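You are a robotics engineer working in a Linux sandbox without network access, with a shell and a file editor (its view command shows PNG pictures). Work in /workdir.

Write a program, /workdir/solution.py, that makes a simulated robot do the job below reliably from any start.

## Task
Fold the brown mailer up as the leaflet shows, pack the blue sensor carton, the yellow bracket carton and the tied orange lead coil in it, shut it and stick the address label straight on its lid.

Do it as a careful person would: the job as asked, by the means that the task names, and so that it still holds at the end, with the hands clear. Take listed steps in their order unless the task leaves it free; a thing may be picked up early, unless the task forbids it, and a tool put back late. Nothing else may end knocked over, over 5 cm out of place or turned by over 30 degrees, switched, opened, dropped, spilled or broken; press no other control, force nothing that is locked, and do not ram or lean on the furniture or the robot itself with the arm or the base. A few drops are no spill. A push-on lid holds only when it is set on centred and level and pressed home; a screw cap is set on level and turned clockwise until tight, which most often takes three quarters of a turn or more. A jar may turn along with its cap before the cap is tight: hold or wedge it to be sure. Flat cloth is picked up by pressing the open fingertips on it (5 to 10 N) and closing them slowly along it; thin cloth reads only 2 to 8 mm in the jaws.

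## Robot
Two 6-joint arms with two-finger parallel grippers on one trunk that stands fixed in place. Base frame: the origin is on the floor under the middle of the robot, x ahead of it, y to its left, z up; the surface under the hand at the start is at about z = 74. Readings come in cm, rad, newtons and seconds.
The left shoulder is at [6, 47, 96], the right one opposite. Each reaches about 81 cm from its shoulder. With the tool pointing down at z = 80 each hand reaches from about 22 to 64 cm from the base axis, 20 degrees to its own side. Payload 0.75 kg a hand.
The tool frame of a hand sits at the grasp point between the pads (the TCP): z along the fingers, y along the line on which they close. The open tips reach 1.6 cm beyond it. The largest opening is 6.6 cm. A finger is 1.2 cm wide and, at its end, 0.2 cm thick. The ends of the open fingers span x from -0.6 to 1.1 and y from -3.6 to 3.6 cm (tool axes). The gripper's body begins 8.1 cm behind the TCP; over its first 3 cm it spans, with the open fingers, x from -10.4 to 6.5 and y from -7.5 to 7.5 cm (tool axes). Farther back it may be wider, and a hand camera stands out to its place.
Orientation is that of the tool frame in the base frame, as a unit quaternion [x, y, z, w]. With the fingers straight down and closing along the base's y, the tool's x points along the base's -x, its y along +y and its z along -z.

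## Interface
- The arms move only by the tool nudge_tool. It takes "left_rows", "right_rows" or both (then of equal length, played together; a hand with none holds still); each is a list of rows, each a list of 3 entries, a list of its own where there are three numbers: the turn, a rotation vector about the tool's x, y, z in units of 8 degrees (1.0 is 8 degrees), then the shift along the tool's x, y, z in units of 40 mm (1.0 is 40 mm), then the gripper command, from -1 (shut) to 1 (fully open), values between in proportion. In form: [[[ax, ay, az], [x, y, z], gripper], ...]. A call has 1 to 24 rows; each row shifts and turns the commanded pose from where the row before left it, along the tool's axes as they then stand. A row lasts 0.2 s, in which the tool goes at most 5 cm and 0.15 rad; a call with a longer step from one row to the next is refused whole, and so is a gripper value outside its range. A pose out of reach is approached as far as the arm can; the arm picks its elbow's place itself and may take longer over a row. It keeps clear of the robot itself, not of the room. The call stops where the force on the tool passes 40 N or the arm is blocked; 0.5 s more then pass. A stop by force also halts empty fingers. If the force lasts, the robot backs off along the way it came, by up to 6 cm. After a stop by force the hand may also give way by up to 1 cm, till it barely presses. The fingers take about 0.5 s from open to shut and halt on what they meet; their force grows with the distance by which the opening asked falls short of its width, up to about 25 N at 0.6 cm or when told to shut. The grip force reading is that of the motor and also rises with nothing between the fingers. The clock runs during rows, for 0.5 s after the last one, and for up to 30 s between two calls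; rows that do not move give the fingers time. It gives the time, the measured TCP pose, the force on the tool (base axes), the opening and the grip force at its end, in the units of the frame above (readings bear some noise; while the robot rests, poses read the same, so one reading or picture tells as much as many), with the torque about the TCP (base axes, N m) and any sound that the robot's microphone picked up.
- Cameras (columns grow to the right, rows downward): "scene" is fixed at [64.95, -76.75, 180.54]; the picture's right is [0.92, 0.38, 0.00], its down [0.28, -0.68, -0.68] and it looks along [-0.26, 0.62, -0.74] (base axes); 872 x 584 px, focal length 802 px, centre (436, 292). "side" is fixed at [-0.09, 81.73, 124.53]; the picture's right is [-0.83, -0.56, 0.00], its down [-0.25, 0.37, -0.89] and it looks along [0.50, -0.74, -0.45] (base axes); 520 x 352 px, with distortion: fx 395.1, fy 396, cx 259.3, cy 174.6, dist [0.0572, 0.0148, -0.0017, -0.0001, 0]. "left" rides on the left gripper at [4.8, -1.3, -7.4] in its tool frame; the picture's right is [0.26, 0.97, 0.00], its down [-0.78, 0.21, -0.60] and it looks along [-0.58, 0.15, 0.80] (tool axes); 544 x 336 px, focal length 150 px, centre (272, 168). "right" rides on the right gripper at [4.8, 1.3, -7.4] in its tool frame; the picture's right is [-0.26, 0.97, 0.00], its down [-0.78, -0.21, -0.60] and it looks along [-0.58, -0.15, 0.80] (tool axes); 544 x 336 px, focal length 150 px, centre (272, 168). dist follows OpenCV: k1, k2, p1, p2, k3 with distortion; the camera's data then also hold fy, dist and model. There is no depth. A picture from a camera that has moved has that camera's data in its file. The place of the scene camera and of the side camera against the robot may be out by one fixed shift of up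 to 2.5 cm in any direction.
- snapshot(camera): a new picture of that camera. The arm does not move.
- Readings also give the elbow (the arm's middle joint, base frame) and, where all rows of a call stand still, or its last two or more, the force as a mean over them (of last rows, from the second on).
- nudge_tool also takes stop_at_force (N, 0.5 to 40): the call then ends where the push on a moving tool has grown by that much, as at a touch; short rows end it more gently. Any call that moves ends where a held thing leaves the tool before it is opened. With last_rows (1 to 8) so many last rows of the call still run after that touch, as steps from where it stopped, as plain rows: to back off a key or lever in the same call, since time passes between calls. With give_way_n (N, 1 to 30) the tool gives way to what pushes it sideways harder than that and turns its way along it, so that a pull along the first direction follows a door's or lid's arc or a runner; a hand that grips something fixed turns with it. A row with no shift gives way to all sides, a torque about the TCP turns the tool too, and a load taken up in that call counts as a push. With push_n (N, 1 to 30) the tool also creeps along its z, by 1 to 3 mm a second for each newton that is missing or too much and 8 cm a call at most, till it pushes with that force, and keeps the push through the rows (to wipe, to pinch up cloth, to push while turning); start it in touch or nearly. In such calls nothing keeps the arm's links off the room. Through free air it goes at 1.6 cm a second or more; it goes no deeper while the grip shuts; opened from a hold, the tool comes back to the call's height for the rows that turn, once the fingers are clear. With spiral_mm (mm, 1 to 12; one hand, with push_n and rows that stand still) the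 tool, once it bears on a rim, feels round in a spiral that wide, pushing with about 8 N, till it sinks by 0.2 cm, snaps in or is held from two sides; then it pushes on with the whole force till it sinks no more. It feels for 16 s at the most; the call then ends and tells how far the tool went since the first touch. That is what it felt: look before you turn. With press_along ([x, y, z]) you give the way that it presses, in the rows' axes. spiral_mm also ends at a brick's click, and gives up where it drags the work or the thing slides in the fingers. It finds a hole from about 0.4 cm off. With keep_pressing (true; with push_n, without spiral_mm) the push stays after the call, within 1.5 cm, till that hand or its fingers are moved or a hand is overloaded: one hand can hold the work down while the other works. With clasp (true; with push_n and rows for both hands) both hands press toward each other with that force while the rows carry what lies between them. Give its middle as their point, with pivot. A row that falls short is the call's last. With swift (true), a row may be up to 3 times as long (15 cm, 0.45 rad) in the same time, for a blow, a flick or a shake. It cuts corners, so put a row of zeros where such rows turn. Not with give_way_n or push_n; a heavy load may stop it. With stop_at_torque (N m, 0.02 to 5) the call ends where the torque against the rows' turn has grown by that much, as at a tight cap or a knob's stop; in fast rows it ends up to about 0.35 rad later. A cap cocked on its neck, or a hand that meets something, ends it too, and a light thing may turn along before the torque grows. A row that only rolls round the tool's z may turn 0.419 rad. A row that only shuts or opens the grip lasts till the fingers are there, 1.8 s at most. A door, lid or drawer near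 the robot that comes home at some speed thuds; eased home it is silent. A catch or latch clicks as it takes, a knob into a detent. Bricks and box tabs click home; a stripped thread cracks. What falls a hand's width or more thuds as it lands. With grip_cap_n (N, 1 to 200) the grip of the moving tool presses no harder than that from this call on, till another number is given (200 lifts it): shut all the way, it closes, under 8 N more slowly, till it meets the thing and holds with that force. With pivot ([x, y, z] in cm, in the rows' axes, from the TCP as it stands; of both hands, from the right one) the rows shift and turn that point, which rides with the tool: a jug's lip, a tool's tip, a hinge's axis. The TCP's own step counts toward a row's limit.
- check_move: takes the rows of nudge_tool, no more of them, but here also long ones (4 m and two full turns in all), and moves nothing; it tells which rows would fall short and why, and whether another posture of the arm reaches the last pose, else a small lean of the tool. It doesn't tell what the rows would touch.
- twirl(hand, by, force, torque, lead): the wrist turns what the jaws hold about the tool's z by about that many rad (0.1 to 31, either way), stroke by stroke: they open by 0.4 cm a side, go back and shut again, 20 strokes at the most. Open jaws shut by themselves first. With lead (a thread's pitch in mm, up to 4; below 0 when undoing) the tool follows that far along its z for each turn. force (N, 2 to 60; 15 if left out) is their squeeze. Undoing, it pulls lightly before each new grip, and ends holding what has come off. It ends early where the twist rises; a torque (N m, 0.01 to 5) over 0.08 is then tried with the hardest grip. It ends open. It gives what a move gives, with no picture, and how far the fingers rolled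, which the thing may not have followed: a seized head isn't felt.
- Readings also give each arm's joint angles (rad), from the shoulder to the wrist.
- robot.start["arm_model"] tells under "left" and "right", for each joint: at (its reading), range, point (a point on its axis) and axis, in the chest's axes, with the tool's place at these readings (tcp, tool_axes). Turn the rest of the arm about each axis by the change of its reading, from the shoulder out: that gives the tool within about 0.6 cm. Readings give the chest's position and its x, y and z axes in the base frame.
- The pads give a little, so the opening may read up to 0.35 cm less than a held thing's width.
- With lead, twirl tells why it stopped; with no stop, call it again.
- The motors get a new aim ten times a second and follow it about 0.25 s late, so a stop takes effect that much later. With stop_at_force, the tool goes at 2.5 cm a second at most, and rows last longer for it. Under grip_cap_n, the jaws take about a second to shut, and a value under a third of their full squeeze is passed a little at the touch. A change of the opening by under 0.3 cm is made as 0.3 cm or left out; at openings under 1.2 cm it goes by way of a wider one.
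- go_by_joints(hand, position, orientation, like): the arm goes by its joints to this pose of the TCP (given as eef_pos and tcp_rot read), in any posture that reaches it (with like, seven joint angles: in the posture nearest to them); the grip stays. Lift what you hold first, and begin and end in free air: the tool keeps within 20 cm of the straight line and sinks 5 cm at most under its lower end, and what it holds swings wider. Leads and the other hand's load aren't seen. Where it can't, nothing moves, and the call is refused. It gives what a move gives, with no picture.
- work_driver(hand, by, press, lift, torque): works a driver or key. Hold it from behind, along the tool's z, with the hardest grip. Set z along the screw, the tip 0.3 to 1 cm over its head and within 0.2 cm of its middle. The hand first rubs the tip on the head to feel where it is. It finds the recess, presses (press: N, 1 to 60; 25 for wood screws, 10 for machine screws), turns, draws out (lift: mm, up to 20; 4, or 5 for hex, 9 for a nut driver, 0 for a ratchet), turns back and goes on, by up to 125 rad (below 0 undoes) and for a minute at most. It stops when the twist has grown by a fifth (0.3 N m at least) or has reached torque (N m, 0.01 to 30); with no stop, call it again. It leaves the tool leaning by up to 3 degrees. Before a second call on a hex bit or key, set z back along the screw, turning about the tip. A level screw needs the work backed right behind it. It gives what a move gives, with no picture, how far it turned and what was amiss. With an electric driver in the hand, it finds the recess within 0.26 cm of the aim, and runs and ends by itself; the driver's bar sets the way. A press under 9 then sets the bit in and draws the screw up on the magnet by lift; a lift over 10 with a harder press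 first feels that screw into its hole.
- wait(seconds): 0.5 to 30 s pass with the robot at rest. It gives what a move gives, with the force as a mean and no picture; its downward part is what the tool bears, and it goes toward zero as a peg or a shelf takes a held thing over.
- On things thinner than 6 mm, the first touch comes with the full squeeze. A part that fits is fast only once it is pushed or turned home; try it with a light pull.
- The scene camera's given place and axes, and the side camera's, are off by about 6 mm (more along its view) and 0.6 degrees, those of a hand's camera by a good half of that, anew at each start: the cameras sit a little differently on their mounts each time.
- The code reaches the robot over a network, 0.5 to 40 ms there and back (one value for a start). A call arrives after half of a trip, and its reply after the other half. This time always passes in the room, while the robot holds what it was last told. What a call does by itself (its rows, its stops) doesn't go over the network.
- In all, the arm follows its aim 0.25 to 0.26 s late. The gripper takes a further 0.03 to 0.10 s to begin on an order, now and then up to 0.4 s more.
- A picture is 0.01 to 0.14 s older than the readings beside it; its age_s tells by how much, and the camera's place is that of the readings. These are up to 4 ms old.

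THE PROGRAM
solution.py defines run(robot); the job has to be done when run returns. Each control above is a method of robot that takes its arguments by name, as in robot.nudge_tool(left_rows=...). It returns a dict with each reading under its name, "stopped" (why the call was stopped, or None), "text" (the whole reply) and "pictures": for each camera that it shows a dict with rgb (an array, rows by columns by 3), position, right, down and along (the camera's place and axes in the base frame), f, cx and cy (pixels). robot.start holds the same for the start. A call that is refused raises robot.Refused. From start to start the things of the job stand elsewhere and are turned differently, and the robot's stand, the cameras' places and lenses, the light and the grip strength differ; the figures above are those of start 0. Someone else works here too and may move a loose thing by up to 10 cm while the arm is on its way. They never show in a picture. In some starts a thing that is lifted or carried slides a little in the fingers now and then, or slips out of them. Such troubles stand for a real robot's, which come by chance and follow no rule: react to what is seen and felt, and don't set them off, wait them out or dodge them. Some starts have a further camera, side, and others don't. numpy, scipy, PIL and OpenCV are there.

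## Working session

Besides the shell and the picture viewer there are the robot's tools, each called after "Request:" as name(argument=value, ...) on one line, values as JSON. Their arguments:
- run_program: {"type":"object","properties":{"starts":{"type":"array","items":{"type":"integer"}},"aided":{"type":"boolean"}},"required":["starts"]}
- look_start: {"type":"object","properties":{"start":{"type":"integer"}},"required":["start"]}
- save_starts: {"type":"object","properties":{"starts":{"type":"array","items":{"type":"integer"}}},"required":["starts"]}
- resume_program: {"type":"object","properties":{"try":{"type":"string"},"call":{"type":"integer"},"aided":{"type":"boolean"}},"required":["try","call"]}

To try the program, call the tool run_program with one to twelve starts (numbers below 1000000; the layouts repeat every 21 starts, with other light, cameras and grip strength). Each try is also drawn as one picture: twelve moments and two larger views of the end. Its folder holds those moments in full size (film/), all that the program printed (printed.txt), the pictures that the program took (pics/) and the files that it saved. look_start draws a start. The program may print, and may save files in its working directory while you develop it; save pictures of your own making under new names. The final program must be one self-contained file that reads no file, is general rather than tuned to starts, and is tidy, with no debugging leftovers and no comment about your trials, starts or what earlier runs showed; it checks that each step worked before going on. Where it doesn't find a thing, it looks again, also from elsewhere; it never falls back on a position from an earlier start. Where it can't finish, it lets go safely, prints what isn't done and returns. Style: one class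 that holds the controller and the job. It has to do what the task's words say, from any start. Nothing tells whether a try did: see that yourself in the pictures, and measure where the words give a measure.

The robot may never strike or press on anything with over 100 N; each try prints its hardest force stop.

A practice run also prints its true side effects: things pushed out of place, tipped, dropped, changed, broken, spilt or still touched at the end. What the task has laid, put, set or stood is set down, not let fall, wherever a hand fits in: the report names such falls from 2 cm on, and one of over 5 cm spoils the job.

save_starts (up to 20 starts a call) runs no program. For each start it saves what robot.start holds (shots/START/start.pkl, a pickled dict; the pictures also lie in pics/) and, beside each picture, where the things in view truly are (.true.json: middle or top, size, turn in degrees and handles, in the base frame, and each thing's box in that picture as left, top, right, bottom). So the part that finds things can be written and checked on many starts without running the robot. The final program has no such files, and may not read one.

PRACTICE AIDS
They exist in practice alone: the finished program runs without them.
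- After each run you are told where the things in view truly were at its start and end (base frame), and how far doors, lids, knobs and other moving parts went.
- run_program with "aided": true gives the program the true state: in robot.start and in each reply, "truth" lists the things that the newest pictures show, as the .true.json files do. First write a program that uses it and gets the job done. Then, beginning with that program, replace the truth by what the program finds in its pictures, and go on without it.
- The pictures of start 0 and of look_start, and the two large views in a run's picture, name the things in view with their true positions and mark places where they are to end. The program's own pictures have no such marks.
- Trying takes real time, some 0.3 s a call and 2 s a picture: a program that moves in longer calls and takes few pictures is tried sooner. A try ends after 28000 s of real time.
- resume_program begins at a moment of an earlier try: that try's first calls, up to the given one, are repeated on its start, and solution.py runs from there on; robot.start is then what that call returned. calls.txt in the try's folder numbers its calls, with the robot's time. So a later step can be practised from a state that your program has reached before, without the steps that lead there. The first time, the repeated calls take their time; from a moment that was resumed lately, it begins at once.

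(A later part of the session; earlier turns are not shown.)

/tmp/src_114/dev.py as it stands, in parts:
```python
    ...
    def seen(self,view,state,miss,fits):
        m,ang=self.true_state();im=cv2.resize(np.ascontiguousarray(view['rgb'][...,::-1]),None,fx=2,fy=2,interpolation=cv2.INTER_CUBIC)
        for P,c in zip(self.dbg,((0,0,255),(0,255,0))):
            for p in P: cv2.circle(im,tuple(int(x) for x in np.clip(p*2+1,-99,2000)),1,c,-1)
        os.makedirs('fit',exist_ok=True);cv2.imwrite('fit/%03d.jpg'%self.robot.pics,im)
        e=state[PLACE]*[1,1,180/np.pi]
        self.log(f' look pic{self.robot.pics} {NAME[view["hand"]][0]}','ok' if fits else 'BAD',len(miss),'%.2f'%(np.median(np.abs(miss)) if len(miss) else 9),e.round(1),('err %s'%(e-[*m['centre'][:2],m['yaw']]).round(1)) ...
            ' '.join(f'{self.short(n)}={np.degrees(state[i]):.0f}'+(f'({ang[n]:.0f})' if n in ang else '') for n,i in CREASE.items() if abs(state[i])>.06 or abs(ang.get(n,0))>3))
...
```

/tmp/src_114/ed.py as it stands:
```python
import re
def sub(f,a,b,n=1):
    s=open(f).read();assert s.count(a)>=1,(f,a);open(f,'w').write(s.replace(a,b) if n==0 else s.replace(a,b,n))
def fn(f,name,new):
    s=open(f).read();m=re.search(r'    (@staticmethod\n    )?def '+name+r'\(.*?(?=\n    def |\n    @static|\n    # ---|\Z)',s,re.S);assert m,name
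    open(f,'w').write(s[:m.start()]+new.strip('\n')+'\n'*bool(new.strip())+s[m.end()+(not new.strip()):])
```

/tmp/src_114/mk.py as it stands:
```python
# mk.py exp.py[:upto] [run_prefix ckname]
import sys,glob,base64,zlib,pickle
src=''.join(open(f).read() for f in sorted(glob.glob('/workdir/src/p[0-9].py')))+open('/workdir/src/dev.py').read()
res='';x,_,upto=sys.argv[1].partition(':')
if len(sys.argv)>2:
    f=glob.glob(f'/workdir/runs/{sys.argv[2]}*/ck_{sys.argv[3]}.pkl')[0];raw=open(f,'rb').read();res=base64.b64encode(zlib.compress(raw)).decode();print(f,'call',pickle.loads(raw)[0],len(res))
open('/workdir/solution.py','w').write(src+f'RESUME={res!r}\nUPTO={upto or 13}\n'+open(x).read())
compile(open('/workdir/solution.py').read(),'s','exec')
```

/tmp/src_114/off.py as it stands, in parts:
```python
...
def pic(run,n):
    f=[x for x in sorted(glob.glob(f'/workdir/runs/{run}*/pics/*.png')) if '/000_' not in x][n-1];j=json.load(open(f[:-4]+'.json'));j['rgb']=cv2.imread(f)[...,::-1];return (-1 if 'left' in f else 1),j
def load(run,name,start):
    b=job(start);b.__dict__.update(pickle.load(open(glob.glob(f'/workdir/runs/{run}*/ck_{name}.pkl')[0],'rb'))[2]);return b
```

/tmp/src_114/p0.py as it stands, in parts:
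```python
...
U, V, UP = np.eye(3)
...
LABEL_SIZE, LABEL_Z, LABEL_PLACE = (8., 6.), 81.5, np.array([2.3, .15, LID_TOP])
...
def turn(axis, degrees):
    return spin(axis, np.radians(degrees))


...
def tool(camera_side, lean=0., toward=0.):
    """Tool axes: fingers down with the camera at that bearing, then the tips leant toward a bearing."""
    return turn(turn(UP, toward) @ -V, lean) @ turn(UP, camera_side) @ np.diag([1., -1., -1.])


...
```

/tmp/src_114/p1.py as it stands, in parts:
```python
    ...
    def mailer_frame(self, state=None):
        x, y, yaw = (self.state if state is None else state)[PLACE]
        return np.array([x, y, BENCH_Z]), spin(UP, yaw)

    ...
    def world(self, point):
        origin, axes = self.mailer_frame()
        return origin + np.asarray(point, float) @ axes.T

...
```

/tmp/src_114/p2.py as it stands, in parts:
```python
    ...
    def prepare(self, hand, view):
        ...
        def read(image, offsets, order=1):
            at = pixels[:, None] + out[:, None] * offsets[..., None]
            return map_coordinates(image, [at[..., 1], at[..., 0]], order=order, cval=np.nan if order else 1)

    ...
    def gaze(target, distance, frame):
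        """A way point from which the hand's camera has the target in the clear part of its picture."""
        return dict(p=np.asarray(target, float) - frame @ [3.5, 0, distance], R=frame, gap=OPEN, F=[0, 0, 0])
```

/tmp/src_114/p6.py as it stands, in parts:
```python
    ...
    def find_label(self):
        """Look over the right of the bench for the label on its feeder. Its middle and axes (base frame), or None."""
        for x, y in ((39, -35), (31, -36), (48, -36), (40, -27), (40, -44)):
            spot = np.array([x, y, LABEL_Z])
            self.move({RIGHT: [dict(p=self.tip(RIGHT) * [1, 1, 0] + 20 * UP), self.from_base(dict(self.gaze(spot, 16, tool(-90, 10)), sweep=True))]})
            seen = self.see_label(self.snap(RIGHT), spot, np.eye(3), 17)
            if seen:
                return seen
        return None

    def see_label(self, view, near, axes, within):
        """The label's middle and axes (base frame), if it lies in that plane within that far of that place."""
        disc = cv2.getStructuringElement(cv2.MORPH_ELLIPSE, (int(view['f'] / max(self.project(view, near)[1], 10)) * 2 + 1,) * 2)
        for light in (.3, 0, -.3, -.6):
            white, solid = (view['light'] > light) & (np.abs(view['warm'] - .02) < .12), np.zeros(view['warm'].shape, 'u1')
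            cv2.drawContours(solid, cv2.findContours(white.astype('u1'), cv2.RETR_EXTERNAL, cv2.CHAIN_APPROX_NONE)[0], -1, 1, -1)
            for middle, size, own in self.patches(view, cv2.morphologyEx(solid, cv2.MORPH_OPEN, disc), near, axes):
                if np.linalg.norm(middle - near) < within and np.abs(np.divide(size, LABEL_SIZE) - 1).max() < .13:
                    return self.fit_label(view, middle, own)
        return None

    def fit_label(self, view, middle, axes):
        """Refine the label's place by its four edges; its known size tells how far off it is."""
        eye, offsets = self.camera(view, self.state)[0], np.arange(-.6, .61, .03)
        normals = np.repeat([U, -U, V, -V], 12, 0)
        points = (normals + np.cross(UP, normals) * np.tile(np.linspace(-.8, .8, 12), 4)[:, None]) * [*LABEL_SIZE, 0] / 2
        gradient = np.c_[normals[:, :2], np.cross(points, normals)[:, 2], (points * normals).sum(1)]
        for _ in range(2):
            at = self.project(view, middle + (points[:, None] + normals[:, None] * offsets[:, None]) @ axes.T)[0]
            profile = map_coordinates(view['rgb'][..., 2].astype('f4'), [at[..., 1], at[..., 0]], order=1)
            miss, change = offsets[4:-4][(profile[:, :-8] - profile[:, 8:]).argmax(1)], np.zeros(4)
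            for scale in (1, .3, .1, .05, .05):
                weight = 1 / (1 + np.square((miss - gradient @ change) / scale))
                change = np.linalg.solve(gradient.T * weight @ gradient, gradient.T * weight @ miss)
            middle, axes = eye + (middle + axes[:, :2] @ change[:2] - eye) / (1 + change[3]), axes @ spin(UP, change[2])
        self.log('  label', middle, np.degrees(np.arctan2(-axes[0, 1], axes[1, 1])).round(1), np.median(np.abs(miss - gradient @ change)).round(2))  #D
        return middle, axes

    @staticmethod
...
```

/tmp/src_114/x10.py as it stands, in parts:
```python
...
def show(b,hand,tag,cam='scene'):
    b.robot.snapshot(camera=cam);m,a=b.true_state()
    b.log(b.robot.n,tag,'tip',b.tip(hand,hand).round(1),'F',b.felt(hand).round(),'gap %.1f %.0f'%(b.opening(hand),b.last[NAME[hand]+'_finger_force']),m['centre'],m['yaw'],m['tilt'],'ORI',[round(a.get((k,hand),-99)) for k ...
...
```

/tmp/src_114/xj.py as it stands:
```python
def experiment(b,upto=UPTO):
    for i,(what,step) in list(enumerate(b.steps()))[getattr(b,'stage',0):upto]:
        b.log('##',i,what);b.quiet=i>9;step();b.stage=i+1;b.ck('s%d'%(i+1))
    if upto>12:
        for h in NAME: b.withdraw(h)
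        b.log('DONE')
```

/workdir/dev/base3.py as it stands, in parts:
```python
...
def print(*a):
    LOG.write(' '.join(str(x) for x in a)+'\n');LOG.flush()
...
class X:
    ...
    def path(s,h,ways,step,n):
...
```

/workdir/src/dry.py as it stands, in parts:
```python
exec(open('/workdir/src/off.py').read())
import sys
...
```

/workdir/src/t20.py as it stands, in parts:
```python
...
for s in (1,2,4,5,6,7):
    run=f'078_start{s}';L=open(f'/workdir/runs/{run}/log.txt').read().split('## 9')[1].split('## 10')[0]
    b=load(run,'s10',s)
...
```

```bash
cd /workdir; python3 -c "
import cv2,numpy as np
a=[cv2.resize(cv2.imread(f'runs/114_start60/pics/{n}_right.png'),None,fx=1.6,fy=1.6,interpolation=cv2.INTER_CUBIC) for n in (503,515)]
cv2.imwrite('v/s.png',np.hstack(a))"; cat src/p2.py src/p5.py; cat src/off.py
```

```text
    # ------------------------------------------------------------------ seeing the mailer

    @staticmethod
    def stated_camera(picture):
        a, _, b = np.linalg.svd(np.array([picture['right'], picture['down'], picture['along']], float).T)
        return np.array(picture['position'], float), a @ b

    def snap(self, hand):
        """A hand camera's picture, with its joint readings and its warmth (red over blue) against the bench's."""
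        view = dict(self.robot.snapshot(camera=NAME[hand])['pictures'][NAME[hand]])
        return self.prepare(hand, view)

    def prepare(self, hand, view):
        place, axes = self.stated_camera(view)
        frame = axes @ self.mount[hand][1].T
        view['hand'], view['q'] = hand, inverse(hand, place - frame @ self.mount[hand][0], frame)
        red, green, blue = np.log(cv2.GaussianBlur(view['rgb'].astype('f4'), (0, 0), .8) + 12).transpose(2, 0, 1)
        warm, view['green'], view['light'] = red - blue, green - (red + blue) / 2, green
        if hand not in self.cast:
            bench = (warm < -.03) & (warm > -.45) & (green > 4.5)
            self.cast[hand] = np.median(warm[bench]) + .2, np.median(green[bench])
        view['warm'], view['light'] = warm - self.cast[hand][0], green - self.cast[hand][1]
        return view

    def camera(self, view, state):
        """The calibrated place and axes of a view's camera, and the twist that each of its states gives it."""
        hand = view['hand']
        error, wobble = state[HAND_STATE[hand]], state[WOBBLE]
        point, frame, axes, points = forward(hand, view['q'] + error[:6])
        place = point + error[6:9] + frame @ (self.mount[hand][0] + error[9:12]) + wobble[:3]
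        sight = spin(wobble[3:]) @ frame @ spin(error[12:]) @ self.mount[hand][1]
        none, base = np.zeros((3, 3)), np.eye(3)
        twists = np.block([[axes, np.cross(points + error[6:9], axes)], [none, base], [none, frame.T],
                           [frame.T, np.cross(place, frame.T)], [none, base], [base, np.cross(place, base)]])
        return place, sight, twists

    def project(self, view, points, state=None):
        """Pixels and depths of points given in the base frame."""
        place, sight, _ = self.camera(view, self.state if state is None else state)
        seen = (points - place) @ sight
        return seen[..., :2] / np.maximum(seen[..., 2:], .5) * view['f'] + [view['cx'] - .5, view['cy'] - .5], seen[..., 2]

    def on_plane(self, view, pixels, origin=BENCH_Z * UP, normal=UP):
        """Where the rays of pixels meet a plane (base frame)."""
        place, sight, _ = self.camera(view, self.state)
        flat = (np.asarray(pixels, float) - [view['cx'] - .5, view['cy'] - .5]) / view['f']
        rays = np.concatenate([flat, np.ones_like(flat[..., :1])], -1) @ sight.T
        return place + rays * ((origin - place) @ normal / np.minimum(rays @ normal, -1e-3))[..., None]

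    def panels(self, state):
        """For each panel the turn and shift that take its flat outline to the base frame."""
        origin, axes = self.mailer_frame(state)
        placed = {'floor': (axes, origin + UP * CARD / 2)}
        for name, index in CREASE.items():
            parent, crease, axis, _ = PANELS[name]
            frame, shift = placed[parent]
            own = frame @ spin(axis, state[index])
            placed[name] = own, shift + (frame - own)[:, :2] @ crease
        return placed

    def angle(self, name):
        return np.degrees(self.state[CREASE[name]])

    def on_panel(self, name, u, v, off=0.):
        """A point of a panel, given in the flat blank, as it stands now (mailer's frame)."""
        frame, shift = self.panels(self.state)[name]
        return self.local(frame @ [u, v, off] + shift)

    def expect(self, angles=(), spread=15., shift=0., yaw=0.):
        """Tell the estimator which creases have been worked, and how far the mailer may have slid."""
        for name, angle in dict(angles).items():
            self.state[CREASE[name]] = np.radians(angle)
            self.cover[CREASE[name]] = self.cover[:, CREASE[name]] = 0
            self.cover[CREASE[name], CREASE[name]] = np.radians(spread) ** 2
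        self.cover[PLACE, PLACE] += np.square([shift, shift, np.radians(yaw)])

    def silhouette(self, view, state, scale=1):
        place, sight, _ = self.camera(view, state)
        mask = np.zeros(np.array(view['warm'].shape) // scale, 'u1')
        for name, (frame, shift) in self.panels(state).items():
            seen = (np.array(PANELS[name][3]) @ frame[:, :2].T + shift - place) @ sight
            if seen[:, 2].max() > 2:
                pixels = seen[:, :2] / np.maximum(seen[:, 2:], 1) * view['f'] + [view['cx'], view['cy']]
                cv2.fillPoly(mask, [np.round((pixels / scale - .5) * 8).astype('i4')], 1, shift=3)
        return mask

    def card_votes(self, view):
        """Per pixel: +1 for card, -1 for what cannot hide card, 0 for the robot, the room's floor, goods and label."""
        warm, light = view['warm'], view['light']
        card = (warm > .17) & (warm < .95) & (np.abs(view['green'] - .05) < .13)
        other = (warm < -.1) & (light > -.8)
        other = other & (warm > -.5) if self.packing else other | (light > .2)
        rows, columns = np.indices(warm.shape)
        bench = self.on_plane(view, np.dstack([columns, rows]))[..., 0] > self.bench_edge + 1
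        return np.where(card, 1. * bench, -1. * other).astype('f4')

    def align(self, view, state):
        """Coarse search: vary the uncertain states until the silhouette covers the most card."""
        votes = cv2.resize(self.card_votes(view), None, fx=.5, fy=.5, interpolation=cv2.INTER_AREA)
        spread = np.sqrt(np.diag(self.cover))
        slack = np.sqrt(np.diag(self.cover)[HAND_STATE[view['hand']][3]])
        spread[PLACE] = np.hypot(spread[PLACE], np.array([70, 70, 1.5]) * slack * (slack > .025))
        loose = [i for i in PLACE if spread[i] > (.02 if i == PLACE[2] else .3)] + [i for i in CREASE.values() if spread[i] > .08]

        def merit(trial):
            return (votes[self.silhouette(view, trial, 2) > 0].sum()
                    - 2 * np.square((trial - self.state)[loose] / spread[loose]).sum())

        best = merit(state)
        for reach in (1., .5, .25, .25, .12):
            for index in loose:
                for trial in state + np.outer(np.array([-3, -2, -1, 1, 2, 3]) * reach * spread[index], np.arange(len(state)) == index):
                    gain = merit(trial)
                    if gain > best:
                        best, state = gain, trial
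        return state

    def rim(self, state):
        """Points along all panels' edges, their outward normals, their panels' normals, and the creases that move them."""
        points, normals, faces, moved = [], [], [], []
        for name, (frame, shift) in self.panels(state).items():
            chain, outline = np.zeros(len(state), bool), np.array(PANELS[name][3], float)
            while name in CREASE:
                chain[CREASE[name]], name = True, PANELS[name][0]
            for a, b in zip(outline, np.roll(outline, -1, 0)):
                length = np.linalg.norm(b - a)
                if length > 1.2:
                    along = np.arange(.3, length - .29, .4)[:, None] / length
                    points.append((a + (b - a) * along) @ frame[:, :2].T + shift)
                    normals += [frame @ [b[1] - a[1], a[0] - b[0], 0] / length] * len(along)
                    faces += [frame[:, 2]] * len(along)
                    moved += [chain] * len(along)
        return np.vstack(points), np.array(normals), np.array(faces), np.array(moved)

    def edges(self, view, state, reach):
        """Match the model's silhouette to the picture's: the misses (px) and their gradients over the state."""
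        place, sight, twists = self.camera(view, state)
        points, normals, faces, moved = self.rim(state)
        to_eye = place - points
        facing = np.sign((to_eye * faces).sum(1)) * np.where((to_eye * normals).sum(1) > 0, 0, 1)
        points = points + faces * facing[:, None] * CARD / 2
        pixels, depth = self.project(view, points, state)
        along = self.project(view, points + .05 * np.cross(faces, normals), state)[0] - pixels
        out = along[:, ::-1] * [1, -1] / (np.linalg.norm(along, axis=1)[:, None] + 1e-9)
        out *= np.sign((out * (self.project(view, points + .05 * normals, state)[0] - pixels)).sum(1))[:, None]
        mask = self.silhouette(view, state)

        def read(image, offsets, order=1):
            at = pixels[:, None] + out[:, None] * offsets[..., None]
            return map_coordinates(image, [at[..., 1], at[..., 0]], order=order, cval=np.nan if order else 1)

        offsets = np.arange(-reach - 1, reach + 1.01, .25)
        profile = read(view['warm'], offsets)
        drop = np.nan_to_num(profile[:, :-8] - profile[:, 8:])
        miss = offsets[4:-4][drop.argmax(1)]
        beyond = miss[:, None] + 2.5
        warm, light = read(view['warm'], beyond)[:, 0], read(view['light'], beyond)[:, 0]
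        wanted = (depth > 3) & ~read(mask, np.array([2.5, 4.5]), 0).any(1)
        found = (wanted & (drop.max(1) > .12) & (read(view['warm'], beyond - 5)[:, 0] > .12)
                 & (((warm < -.06) & (light > -.9)) | ((light > .1) & (warm < .2))))
        seen = (points - place) @ sight
        pull = np.c_[out, -(out * seen[:, :2]).sum(1) / np.maximum(depth, 1)] @ sight.T * (view['f'] / np.maximum(depth, 1))[:, None]
        wrench = np.c_[np.cross(points, pull), pull]
        gradient = np.zeros((len(points), len(state)))
        gradient[:, np.r_[HAND_STATE[view['hand']], WOBBLE]] = -wrench @ twists.T
        gradient[:, PLACE] = np.c_[pull[:, :2], np.cross(points - self.mailer_frame(state)[0], pull)[:, 2]]
        placed = self.panels(state)
        for name, index in CREASE.items():
            frame, shift = placed[name]
            axis, point = frame @ PANELS[name][2], frame[:, :2] @ PANELS[name][1] + shift
            gradient[:, index] = wrench @ np.r_[axis, np.cross(point, axis)] * moved[:, index]
        self.dbg = pixels[wanted], (pixels + out * miss[:, None])[found]  #D
        return miss[found], gradient[found]

    def absorb(self, view):
        """Update the estimate from one view (an iterated Kalman step). False, and no change, if it does not fit."""
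        self.state[WOBBLE], self.cover[WOBBLE], self.cover[:, WOBBLE] = 0, 0, 0
        self.cover[WOBBLE, WOBBLE] = np.square(WOBBLE_SPREAD)
        prior, state = np.linalg.inv(self.cover), self.align(view, self.state.copy())
        for reach in (12, 8, 6, 4, 3, 2, 2):
            miss, gradient = self.edges(view, state, reach)
            if len(miss) < 25:
                self.seen(view, state, miss, False)  #D
                return False
            change = np.zeros(len(state))
            for _ in range(5):
                weight = 1 / (1 + np.square((miss - gradient @ change) / max(.6, reach / 4)))
                information = prior + gradient.T * weight @ gradient
                change = np.linalg.solve(information, gradient.T * weight @ miss + prior @ (self.state - state))
            state = state + change
        votes = self.card_votes(view)[self.silhouette(view, state) > 0]
        fits = np.median(np.abs(miss)) < .9 and (votes < 0).sum() < .08 * (votes > 0).sum()
        self.seen(view, state, miss, fits)  #D
        if fits:
            self.state, self.cover = state, np.linalg.inv(information)
        return fits

    def sight_fingertips(self, view):
        """Pin the camera's mount by the corners of the open fingers, where they stand out clearly."""
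        hand = view['hand']
        place, sight, twists = self.camera(view, self.state)
        error = self.state[HAND_STATE[hand]]
        point, frame = forward(hand, view['q'] + error[:6])[:2]
        shifts = np.mgrid[-13:13.1:.5, -13:13.1:.5].reshape(2, -1).T
        for side, borders in FINGER_BORDERS.items():
            corner = point + error[6:9] + frame @ (FINGER_CORNER * [1, -hand * side, 1])
            contrast = []
            for along, out in np.array(borders) * [-hand, 1]:
                line = (self.project(view, corner)[0] + shifts)[:, None] + np.linspace(.1, 1, 10)[:, None] * along
                bright, dark = (map_coordinates(view['light'], (line + k * out).T[::-1], order=1) for k in (1, -1))
                contrast.append(np.maximum(bright - dark, 0).mean(0))
            best = np.prod(contrast, 0).argmax()
            if min(c[best] for c in contrast) > .3:
                seen = (corner - place) @ sight
                pull = np.c_[np.eye(2), -seen[:2] / seen[2]] @ sight.T * view['f'] / seen[2]
                gradient = np.zeros((2, len(self.state)))
                gradient[:, HAND_STATE[hand][9:]] = -np.c_[np.cross(corner, pull), pull] @ twists[9:15].T
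                self.tips.append((hand, side, self.project(view, corner)[0] + shifts[best], corner))  #D
                gain = self.cover @ gradient.T @ np.linalg.inv(gradient @ self.cover @ gradient.T + np.eye(2) * .5)
                self.state, self.cover = self.state + gain @ shifts[best], self.cover - gain @ gradient @ self.cover
                place, sight, twists = self.camera(view, self.state)
                error = self.state[HAND_STATE[hand]]
                point, frame = forward(hand, view['q'] + error[:6])[:2]

    def sticks_out(self, ear, views):
        """Whether these views show card where an ear would be that is not folded in."""
        votes, merits = [self.card_votes(view) for view in views], []
        for angle in (86, 20, 0, -15, -30, -45):
            state = self.state.copy()
            state[CREASE[ear]] = np.radians(angle)
            merits.append(sum(vote[self.silhouette(view, state) > 0].sum() for view, vote in zip(views, votes)))
        return max(merits) > merits[0] + 150

    def look(self, *hands):
        return sum([self.absorb(self.snap(hand)) for hand in hands])

    @staticmethod
    def gaze(target, distance, frame):
        """A way point from which the hand's camera has the target in the clear part of its picture."""
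        return dict(p=np.asarray(target, float) - frame @ [3.5, 0, distance], R=frame, gap=OPEN, F=[0, 0, 0])

    # ------------------------------------------------------------------ survey

    @staticmethod
    def cleaned(mask, size, how=cv2.MORPH_OPEN):
        return cv2.morphologyEx(mask.astype('u1'), how, cv2.getStructuringElement(cv2.MORPH_ELLIPSE, (size, size))) > 0

    def plan(self, views):
        """Per cell of the bench's plan, how many views show bench, card and white there."""
        counts = np.zeros((3, *PLAN.shape[:2]))
        for view in views:
            pixels, depth = self.project(view, PLAN)
            warm, green, light = (map_coordinates(view[key], [pixels[..., 1], pixels[..., 0]], order=1, cval=np.nan)
                                  for key in ('warm', 'green', 'light'))
            seen = (depth > 5) & (np.linalg.norm(PLAN - self.camera(view, self.state)[0], axis=2) < 70)
            counts += seen & [(np.abs(warm + .27) < .17) & (np.abs(green) < .1) & (light > -.75),
                              (warm > .17) & (warm < .95) & (np.abs(green - .05) < .13), (np.abs(warm - .05) < .1) & (light > .15)]
        return counts

    def measure_bench(self, views):
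        """Find the bench's front edge and the foot of the leaflet."""
        bench, card, white = self.plan(views)
        x, y = PLAN[..., 0], PLAN[..., 1]
        top = self.cleaned(bench > card, 7) & (np.abs(y - 10) < 50)
        fronts = x[top.argmax(0), 0][top.any(0)]
        leaflet = self.cleaned(self.cleaned(white > bench, 9, cv2.MORPH_CLOSE), 17) & (np.abs(y - 5) < 25) & (x > 48)
        if len(fronts):
            self.bench_edge = np.percentile(fronts, 20)
        self.leaflet = np.percentile(x[leaflet], 1) if leaflet.any() else max(self.bench_edge, BASE_FRONT) + 38

    def find_blank(self, views):
        """Search the whole bench for the flat blank."""
        bench, card, _ = self.plan(views)
        votes = ((card * (PLAN[..., 0] > self.bench_edge + 1) * (PLAN[..., 1] > -42) - bench) / np.maximum(card + bench, 1)).astype('f4')
        votes, best = np.pad(votes, 60), (-np.inf,)
        for yaw in np.radians(np.arange(-180, 180, 4)):
            shape = np.zeros((121, 121), 'f4')
            for *_, outline in PANELS.values():
                cv2.fillPoly(shape, [np.round(np.array(outline) @ spin(UP, yaw)[:2, :2].T / CELL + 60).astype('i4')[:, ::-1]], 1)
            scores = cv2.matchTemplate(votes, shape, cv2.TM_CCORR) / shape.sum()
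            best = max(best, (scores.max(), *PLAN.reshape(-1, 3)[scores.argmax(), :2], yaw))
        self.log('blank', np.round(best[:3], 2), np.degrees(best[3]).round())  #D
        return best[1:] if best[0] > .4 else None

    def patches(self, view, mask, origin, axes=np.eye(3)):
        """The mask's patches as rectangles on a plane: (middle, (length, width), axes with the length first)."""
        found = []
        for outline in cv2.findContours(mask.astype('u1'), cv2.RETR_EXTERNAL, cv2.CHAIN_APPROX_NONE)[0]:
            if len(outline) > 12:
                flat = (self.on_plane(view, outline[:, 0], origin, axes[:, 2]) - origin) @ axes[:, :2]
                middle, size, angle = cv2.minAreaRect(flat.astype('f4'))
                angle = (angle + 90 * (size[0] < size[1]) + 90) % 180 - 90
                found.append((origin + axes[:, :2] @ middle, sorted(size)[::-1], axes @ turn(UP, angle)))
        return found

    def see_goods(self, view, name, lifted=0.):
        """The middle and axes (base frame, length along y) of the patch most like that thing, or None."""
        warm, green, light, (length, width, height) = view['warm'], view['green'], view['light'], GOODS[name][0]
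        colour = {'blue': (warm < -.52) & (np.abs(green) < .12), 'yellow': (warm > .35) & (green > .06 + .18 * warm),
                  'orange': (warm > .25) & (green < .1 * warm - .1)}[name.split()[0]] & (light > -1.8)
        level = (BENCH_Z + lifted + height / 2) * UP
        eye, found = self.camera(view, self.state)[0], []
        scale = view['f'] / (eye - level)[2]
        apart = cv2.distanceTransform((~colour).astype('u1'), cv2.DIST_L2, 3) / scale
        rays, bearings = np.radians(np.arange(0, 360, 10)), np.radians(np.arange(0, 180, 2))
        ways, off = np.c_[np.cos(rays), np.sin(rays)], rays - bearings[:, None]
        shape = (width * np.abs(np.cos(off)) + length * np.abs(np.sin(off))) / 2 if length > width else 0 * off + width / 2
        for mask in (colour, colour | (apart < 3) & (light > .12), colour | (apart < 3) & (light > .28)):
            count, patches = cv2.connectedComponents(cv2.dilate(mask.astype('u1'), np.ones((1 + int(.8 * scale),) * 2)))
            for patch in np.flatnonzero(np.bincount(patches[colour], minlength=count) > 10):
                extent = (self.on_plane(view, np.argwhere(mask & (patches == patch))[:, ::-1], level)[:, :2] @ ways.T).max(0)
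                x, y = middle = 2 * extent @ ways / len(ways)
                slant = (middle - eye[:2]) / (eye - level)[2]
                rest = extent + .5 / scale - ways @ middle - np.abs(ways @ slant) * height / 2 - shape
                misfit = rest.std(1) + np.abs(rest.mean(1)) / 2
                if 12 < x < self.leaflet + 14 * (y > 18) and -25 < y < 70 and np.linalg.norm(slant) < 1.4 and misfit.min() < .55:
                    found.append((misfit.min(), level + [x, y, 0], spin(UP, bearings[misfit.argmin()])))
        self.fits = sorted(round(float(f[0]), 2) for f in found)[:1]  #D
        return min(found, key=lambda entry: entry[0])[1:] if found else None
import os,json,glob
os.chdir('/tmp');exec(open('/workdir/solution.py').read())
class Fake:
    def __init__(s,start): s.start=start;s.truth=[];s.n=0;s.pics=0
    def wait(s,**k): return s.start
    def snapshot(s,**k): return s.start
def job(s): return MailerJob(Fake(pickle.load(open(f'/workdir/shots/{s}/start.pkl','rb'))))
def pic(run,n):
    f=[x for x in sorted(glob.glob(f'/workdir/runs/{run}*/pics/*.png')) if '/000_' not in x][n-1];j=json.load(open(f[:-4]+'.json'));j['rgb']=cv2.imread(f)[...,::-1];return (-1 if 'left' in f else 1),j
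def load(run,name,start):
    b=job(start);b.__dict__.update(pickle.load(open(glob.glob(f'/workdir/runs/{run}*/ck_{name}.pkl')[0],'rb'))[2]);return b
```

View /workdir/v/s.png

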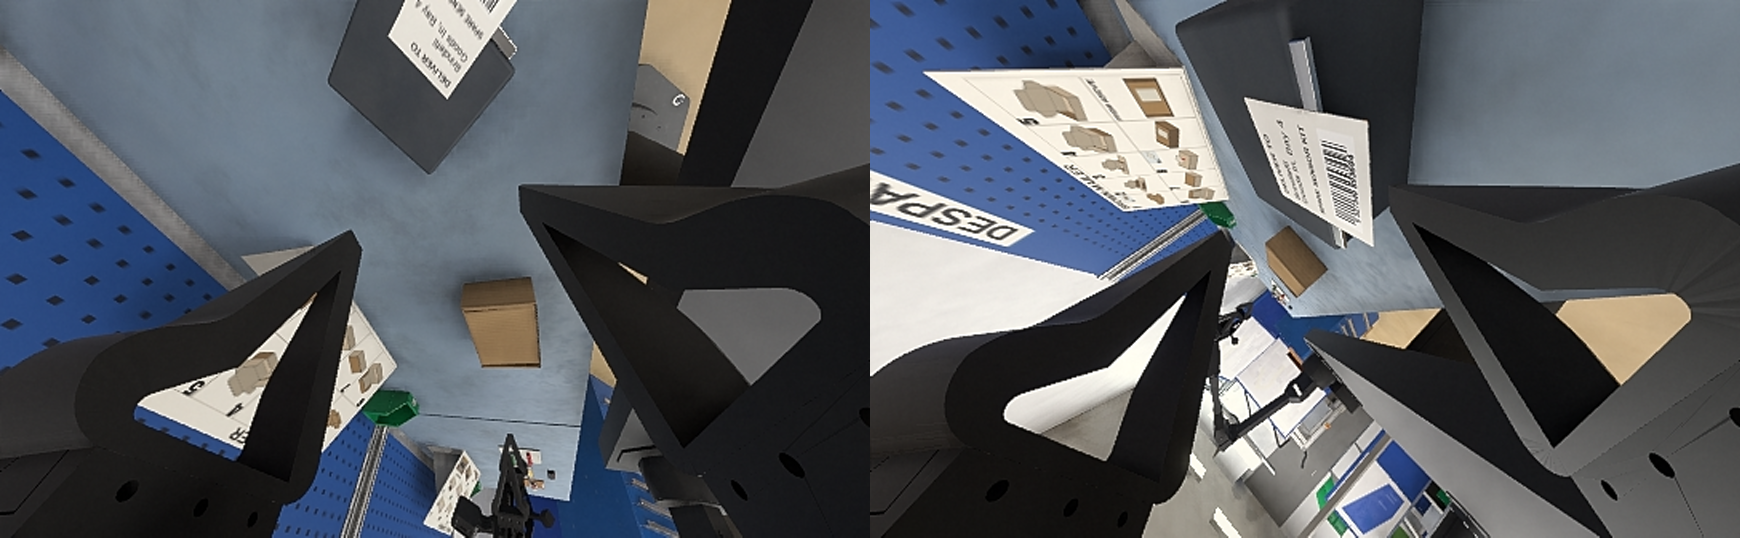

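```bash
cd /workdir/src; cat > /tmp/e1.py <<'E'
exec(open('/workdir/src/ed.py').read())
sub('p6.py','((39, -35), (31, -36), (48, -36), (40, -27), (40, -44))','((39, -37.5), (40, -43), (40, -31), (30, -37), (49, -37), (40, -24))')
sub('p6.py','self.gaze(spot, 16, tool(-90, 10))','self.gaze(spot, 18, tool(-90, 10))')
sub('p6.py','''                    return self.fit_label(view, middle, own)
''','''                    seen = self.fit_label(view, middle, own)
                    if seen and np.linalg.norm(seen[0] - middle) < 2.5:
                        return seen
''')
sub('p6.py','''its known size tells how far off it is."""''','''its known size tells how far off it is. None unless all four show."""''')
sub('p6.py','''        self.log('  label', middle, np.degrees(np.arctan2(-axes[0, 1], axes[1, 1])).round(1), np.median(np.abs(miss - gradient @ change)).round(2))  #D
        return middle, axes
''','''        inside = ((at > 0) & (at < view['warm'].shape[::-1])).all((1, 2))
        sides = (inside & (np.abs(miss - gradient @ change) < .2)).reshape(4, -1).sum(1)
        self.log('  label', middle, np.degrees(np.arctan2(-axes[0, 1], axes[1, 1])).round(1), np.median(np.abs(miss - gradient @ change)).round(2), sides)  #D
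        return (middle, axes) if sides.min() > 3 else None
''')
E
python3 /tmp/e1.py; python3 mk.py xj.py; cat > t22.py <<'E'
exec(open('/workdir/src/off.py').read())
import sys
class P(MailerJob):
    def log(s,*a): s.o.append(' '.join(map(str,a[1:])))
for d in sorted(sum((glob.glob(f'/workdir/runs/{p}*') for p in sys.argv[1:]),[])):
    run=os.path.basename(d);L=open(d+'/log.txt').read()
    if 'ck s13' not in L: continue
    out=[]
    def get(ck):
        b=P.__new__(P);n,pics,dd=pickle.load(open(f'{d}/ck_{ck}.pkl','rb'));b.__dict__.update(dd);b.o=[];return b,pics
    b,pics=get('s12')
    for k in(1,2):
        h,v=pic(run,pics+k)
        if h>0: b.see_label(b.prepare(h,v),np.array([39,-35,LABEL_Z]),np.eye(3),17)
    o=b.o
    b,pics=get('pressed');h,v=pic(run,pics);sq=turn(UP,90)@turn(V,25)
    b.see_label(b.prepare(h,v),b.world(LABEL_PLACE+[0,-2,5.2]+sq@(2.3*U)),b.mailer_frame()[1]@sq,3);o+=['H']+b.o
    b,pics=get('s13');h,v=pic(run,pics)
    b.see_label(b.prepare(h,v),b.world(LABEL_PLACE),b.mailer_frame()[1]@turn(UP,90),3);o+=['E']+b.o
    print(run,*[re.sub(r'^\[\s*\S+\s+\S+\s+(\S+)\s*\] \S+',r'\1',x).replace('  ',' ') for x in o])
E
python3 t22.py 114 110
```

```text
110_start25 81.22 0.03 [12 7 12 7] H 83.94 0.04 [12 8 12 12] E 79.99 0.02 [12 12 12 12]
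110_start26 81.95 0.0 [12 12 12 12] 81.96 0.04 [12 8 11 12] H 83.95 0.04 [12 11 12 12] E 79.97 0.02 [12 12 12 12]
110_start27 82.07 0.02 [12 12 12 12] 82.01 0.02 [12 8 12 12] H 83.98 0.03 [12 8 12 12] E 80. 0.03 [12 12 12 12]
110_start28 82.25 0.01 [12 12 12 12] 81.94 0.02 [12 12 12 12] H 84.1 0.05 [12 10 12 12] E 79.89 0.02 [12 12 12 12]
110_start53 82. 0.02 [12 12 12 12] 81.78 0.03 [12 11 9 12] H 83.68 0.06 [12 5 12 12] E 79.92 0.02 [12 12 12 12]
110_start54 82.3 0.03 [12 12 12 12] 82. 0.03 [12 10 9 12] H 84.18 0.05 [12 6 12 12] E 79.84 0.03 [12 12 12 12]
110_start55 81.96 0.0 [12 8 12 9] 81.71 0.03 [12 11 9 12] H 83.52 0.05 [12 9 12 7] E 79.92 0.02 [12 12 12 12]
110_start66 81.9 0.02 [12 12 12 12] 82.23 0.03 [12 9 10 12] H 83.7 0.05 [12 10 12 10] E 79.81 0.03 [12 12 12 12]
110_start78 81.94 0.03 [12 12 12 12] 82.01 0.03 [12 10 10 12] H 83.64 0.06 [12 9 12 12] E 79.95 0.02 [12 12 12 12]
110_start82 81.88 0.0 [12 12 12 12] 81.91 0.03 [12 10 8 12] H 83.97 0.04 [12 8 12 12] E 79.98 0.03 [12 12 12 12]
114_start56 81.97 0.01 [12 12 12 12] 82.1 0.03 [12 10 11 12] H 83.46 0.04 [12 10 12 11] E 80.08 0.02 [12 12 12 12]
114_start57 82.04 0.03 [12 12 12 12] 82.14 0.02 [12 10 12 12] H 83.95 0.06 [12 7 12 11] E 79.79 0.03 [12 12 12 12]
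114_start58 81.69 0.23 [12 11 0 0] 81.74 0.14 [12 11 0 0] 82.02 0.03 [12 10 11 12] H 83.62 0.04 [12 9 12 11] E 79.94 0.03 [12 12 12 12]
114_start59 82.27 0.02 [12 12 12 12] 82.12 0.02 [12 11 10 12] H 83.38 0.05 [12 9 12 11] E 79.9 0.02 [12 12 12 12]
114_start60 76.34 0.01 [12 0 12 1] 76.13 0.01 [12 0 12 1] 81.71 0.05 [12 12 12 12] H 83.72 0.04 [12 8 12 8] E 80. 0.03 [12 12 12 12]
114_start61 82.02 0.03 [12 12 12 12] 82. 0.03 [12 11 9 12] H 83.83 0.04 [12 9 12 12] E 79.91 0.02 [12 12 12 12]
114_start62 81.83 0.0 [12 12 12 12] 81.69 0.03 [12 10 11 12] H 84.06 0.05 [12 7 12 12] E 79.95 0.01 [12 12 12 12]
114_start63 81.97 0.03 [12 12 12 12] 81.65 0.03 [12 11 8 12] H 83.79 0.05 [12 8 12 12] E 79.83 0.02 [12 12 12 12]
114_start64 82.12 0.01 [12 12 12 12] 82.18 0.03 [12 9 11 12] H 83.34 0.04 [12 9 12 10] E 79.8 0.03 [12 12 12 12]
114_start65 81.77 0.03 [12 12 12 12] 81.83 0.03 [12 12 12 12] H 83.99 0.05 [12 7 12 12] E 79.93 0.02 [12 12 12 12]
```

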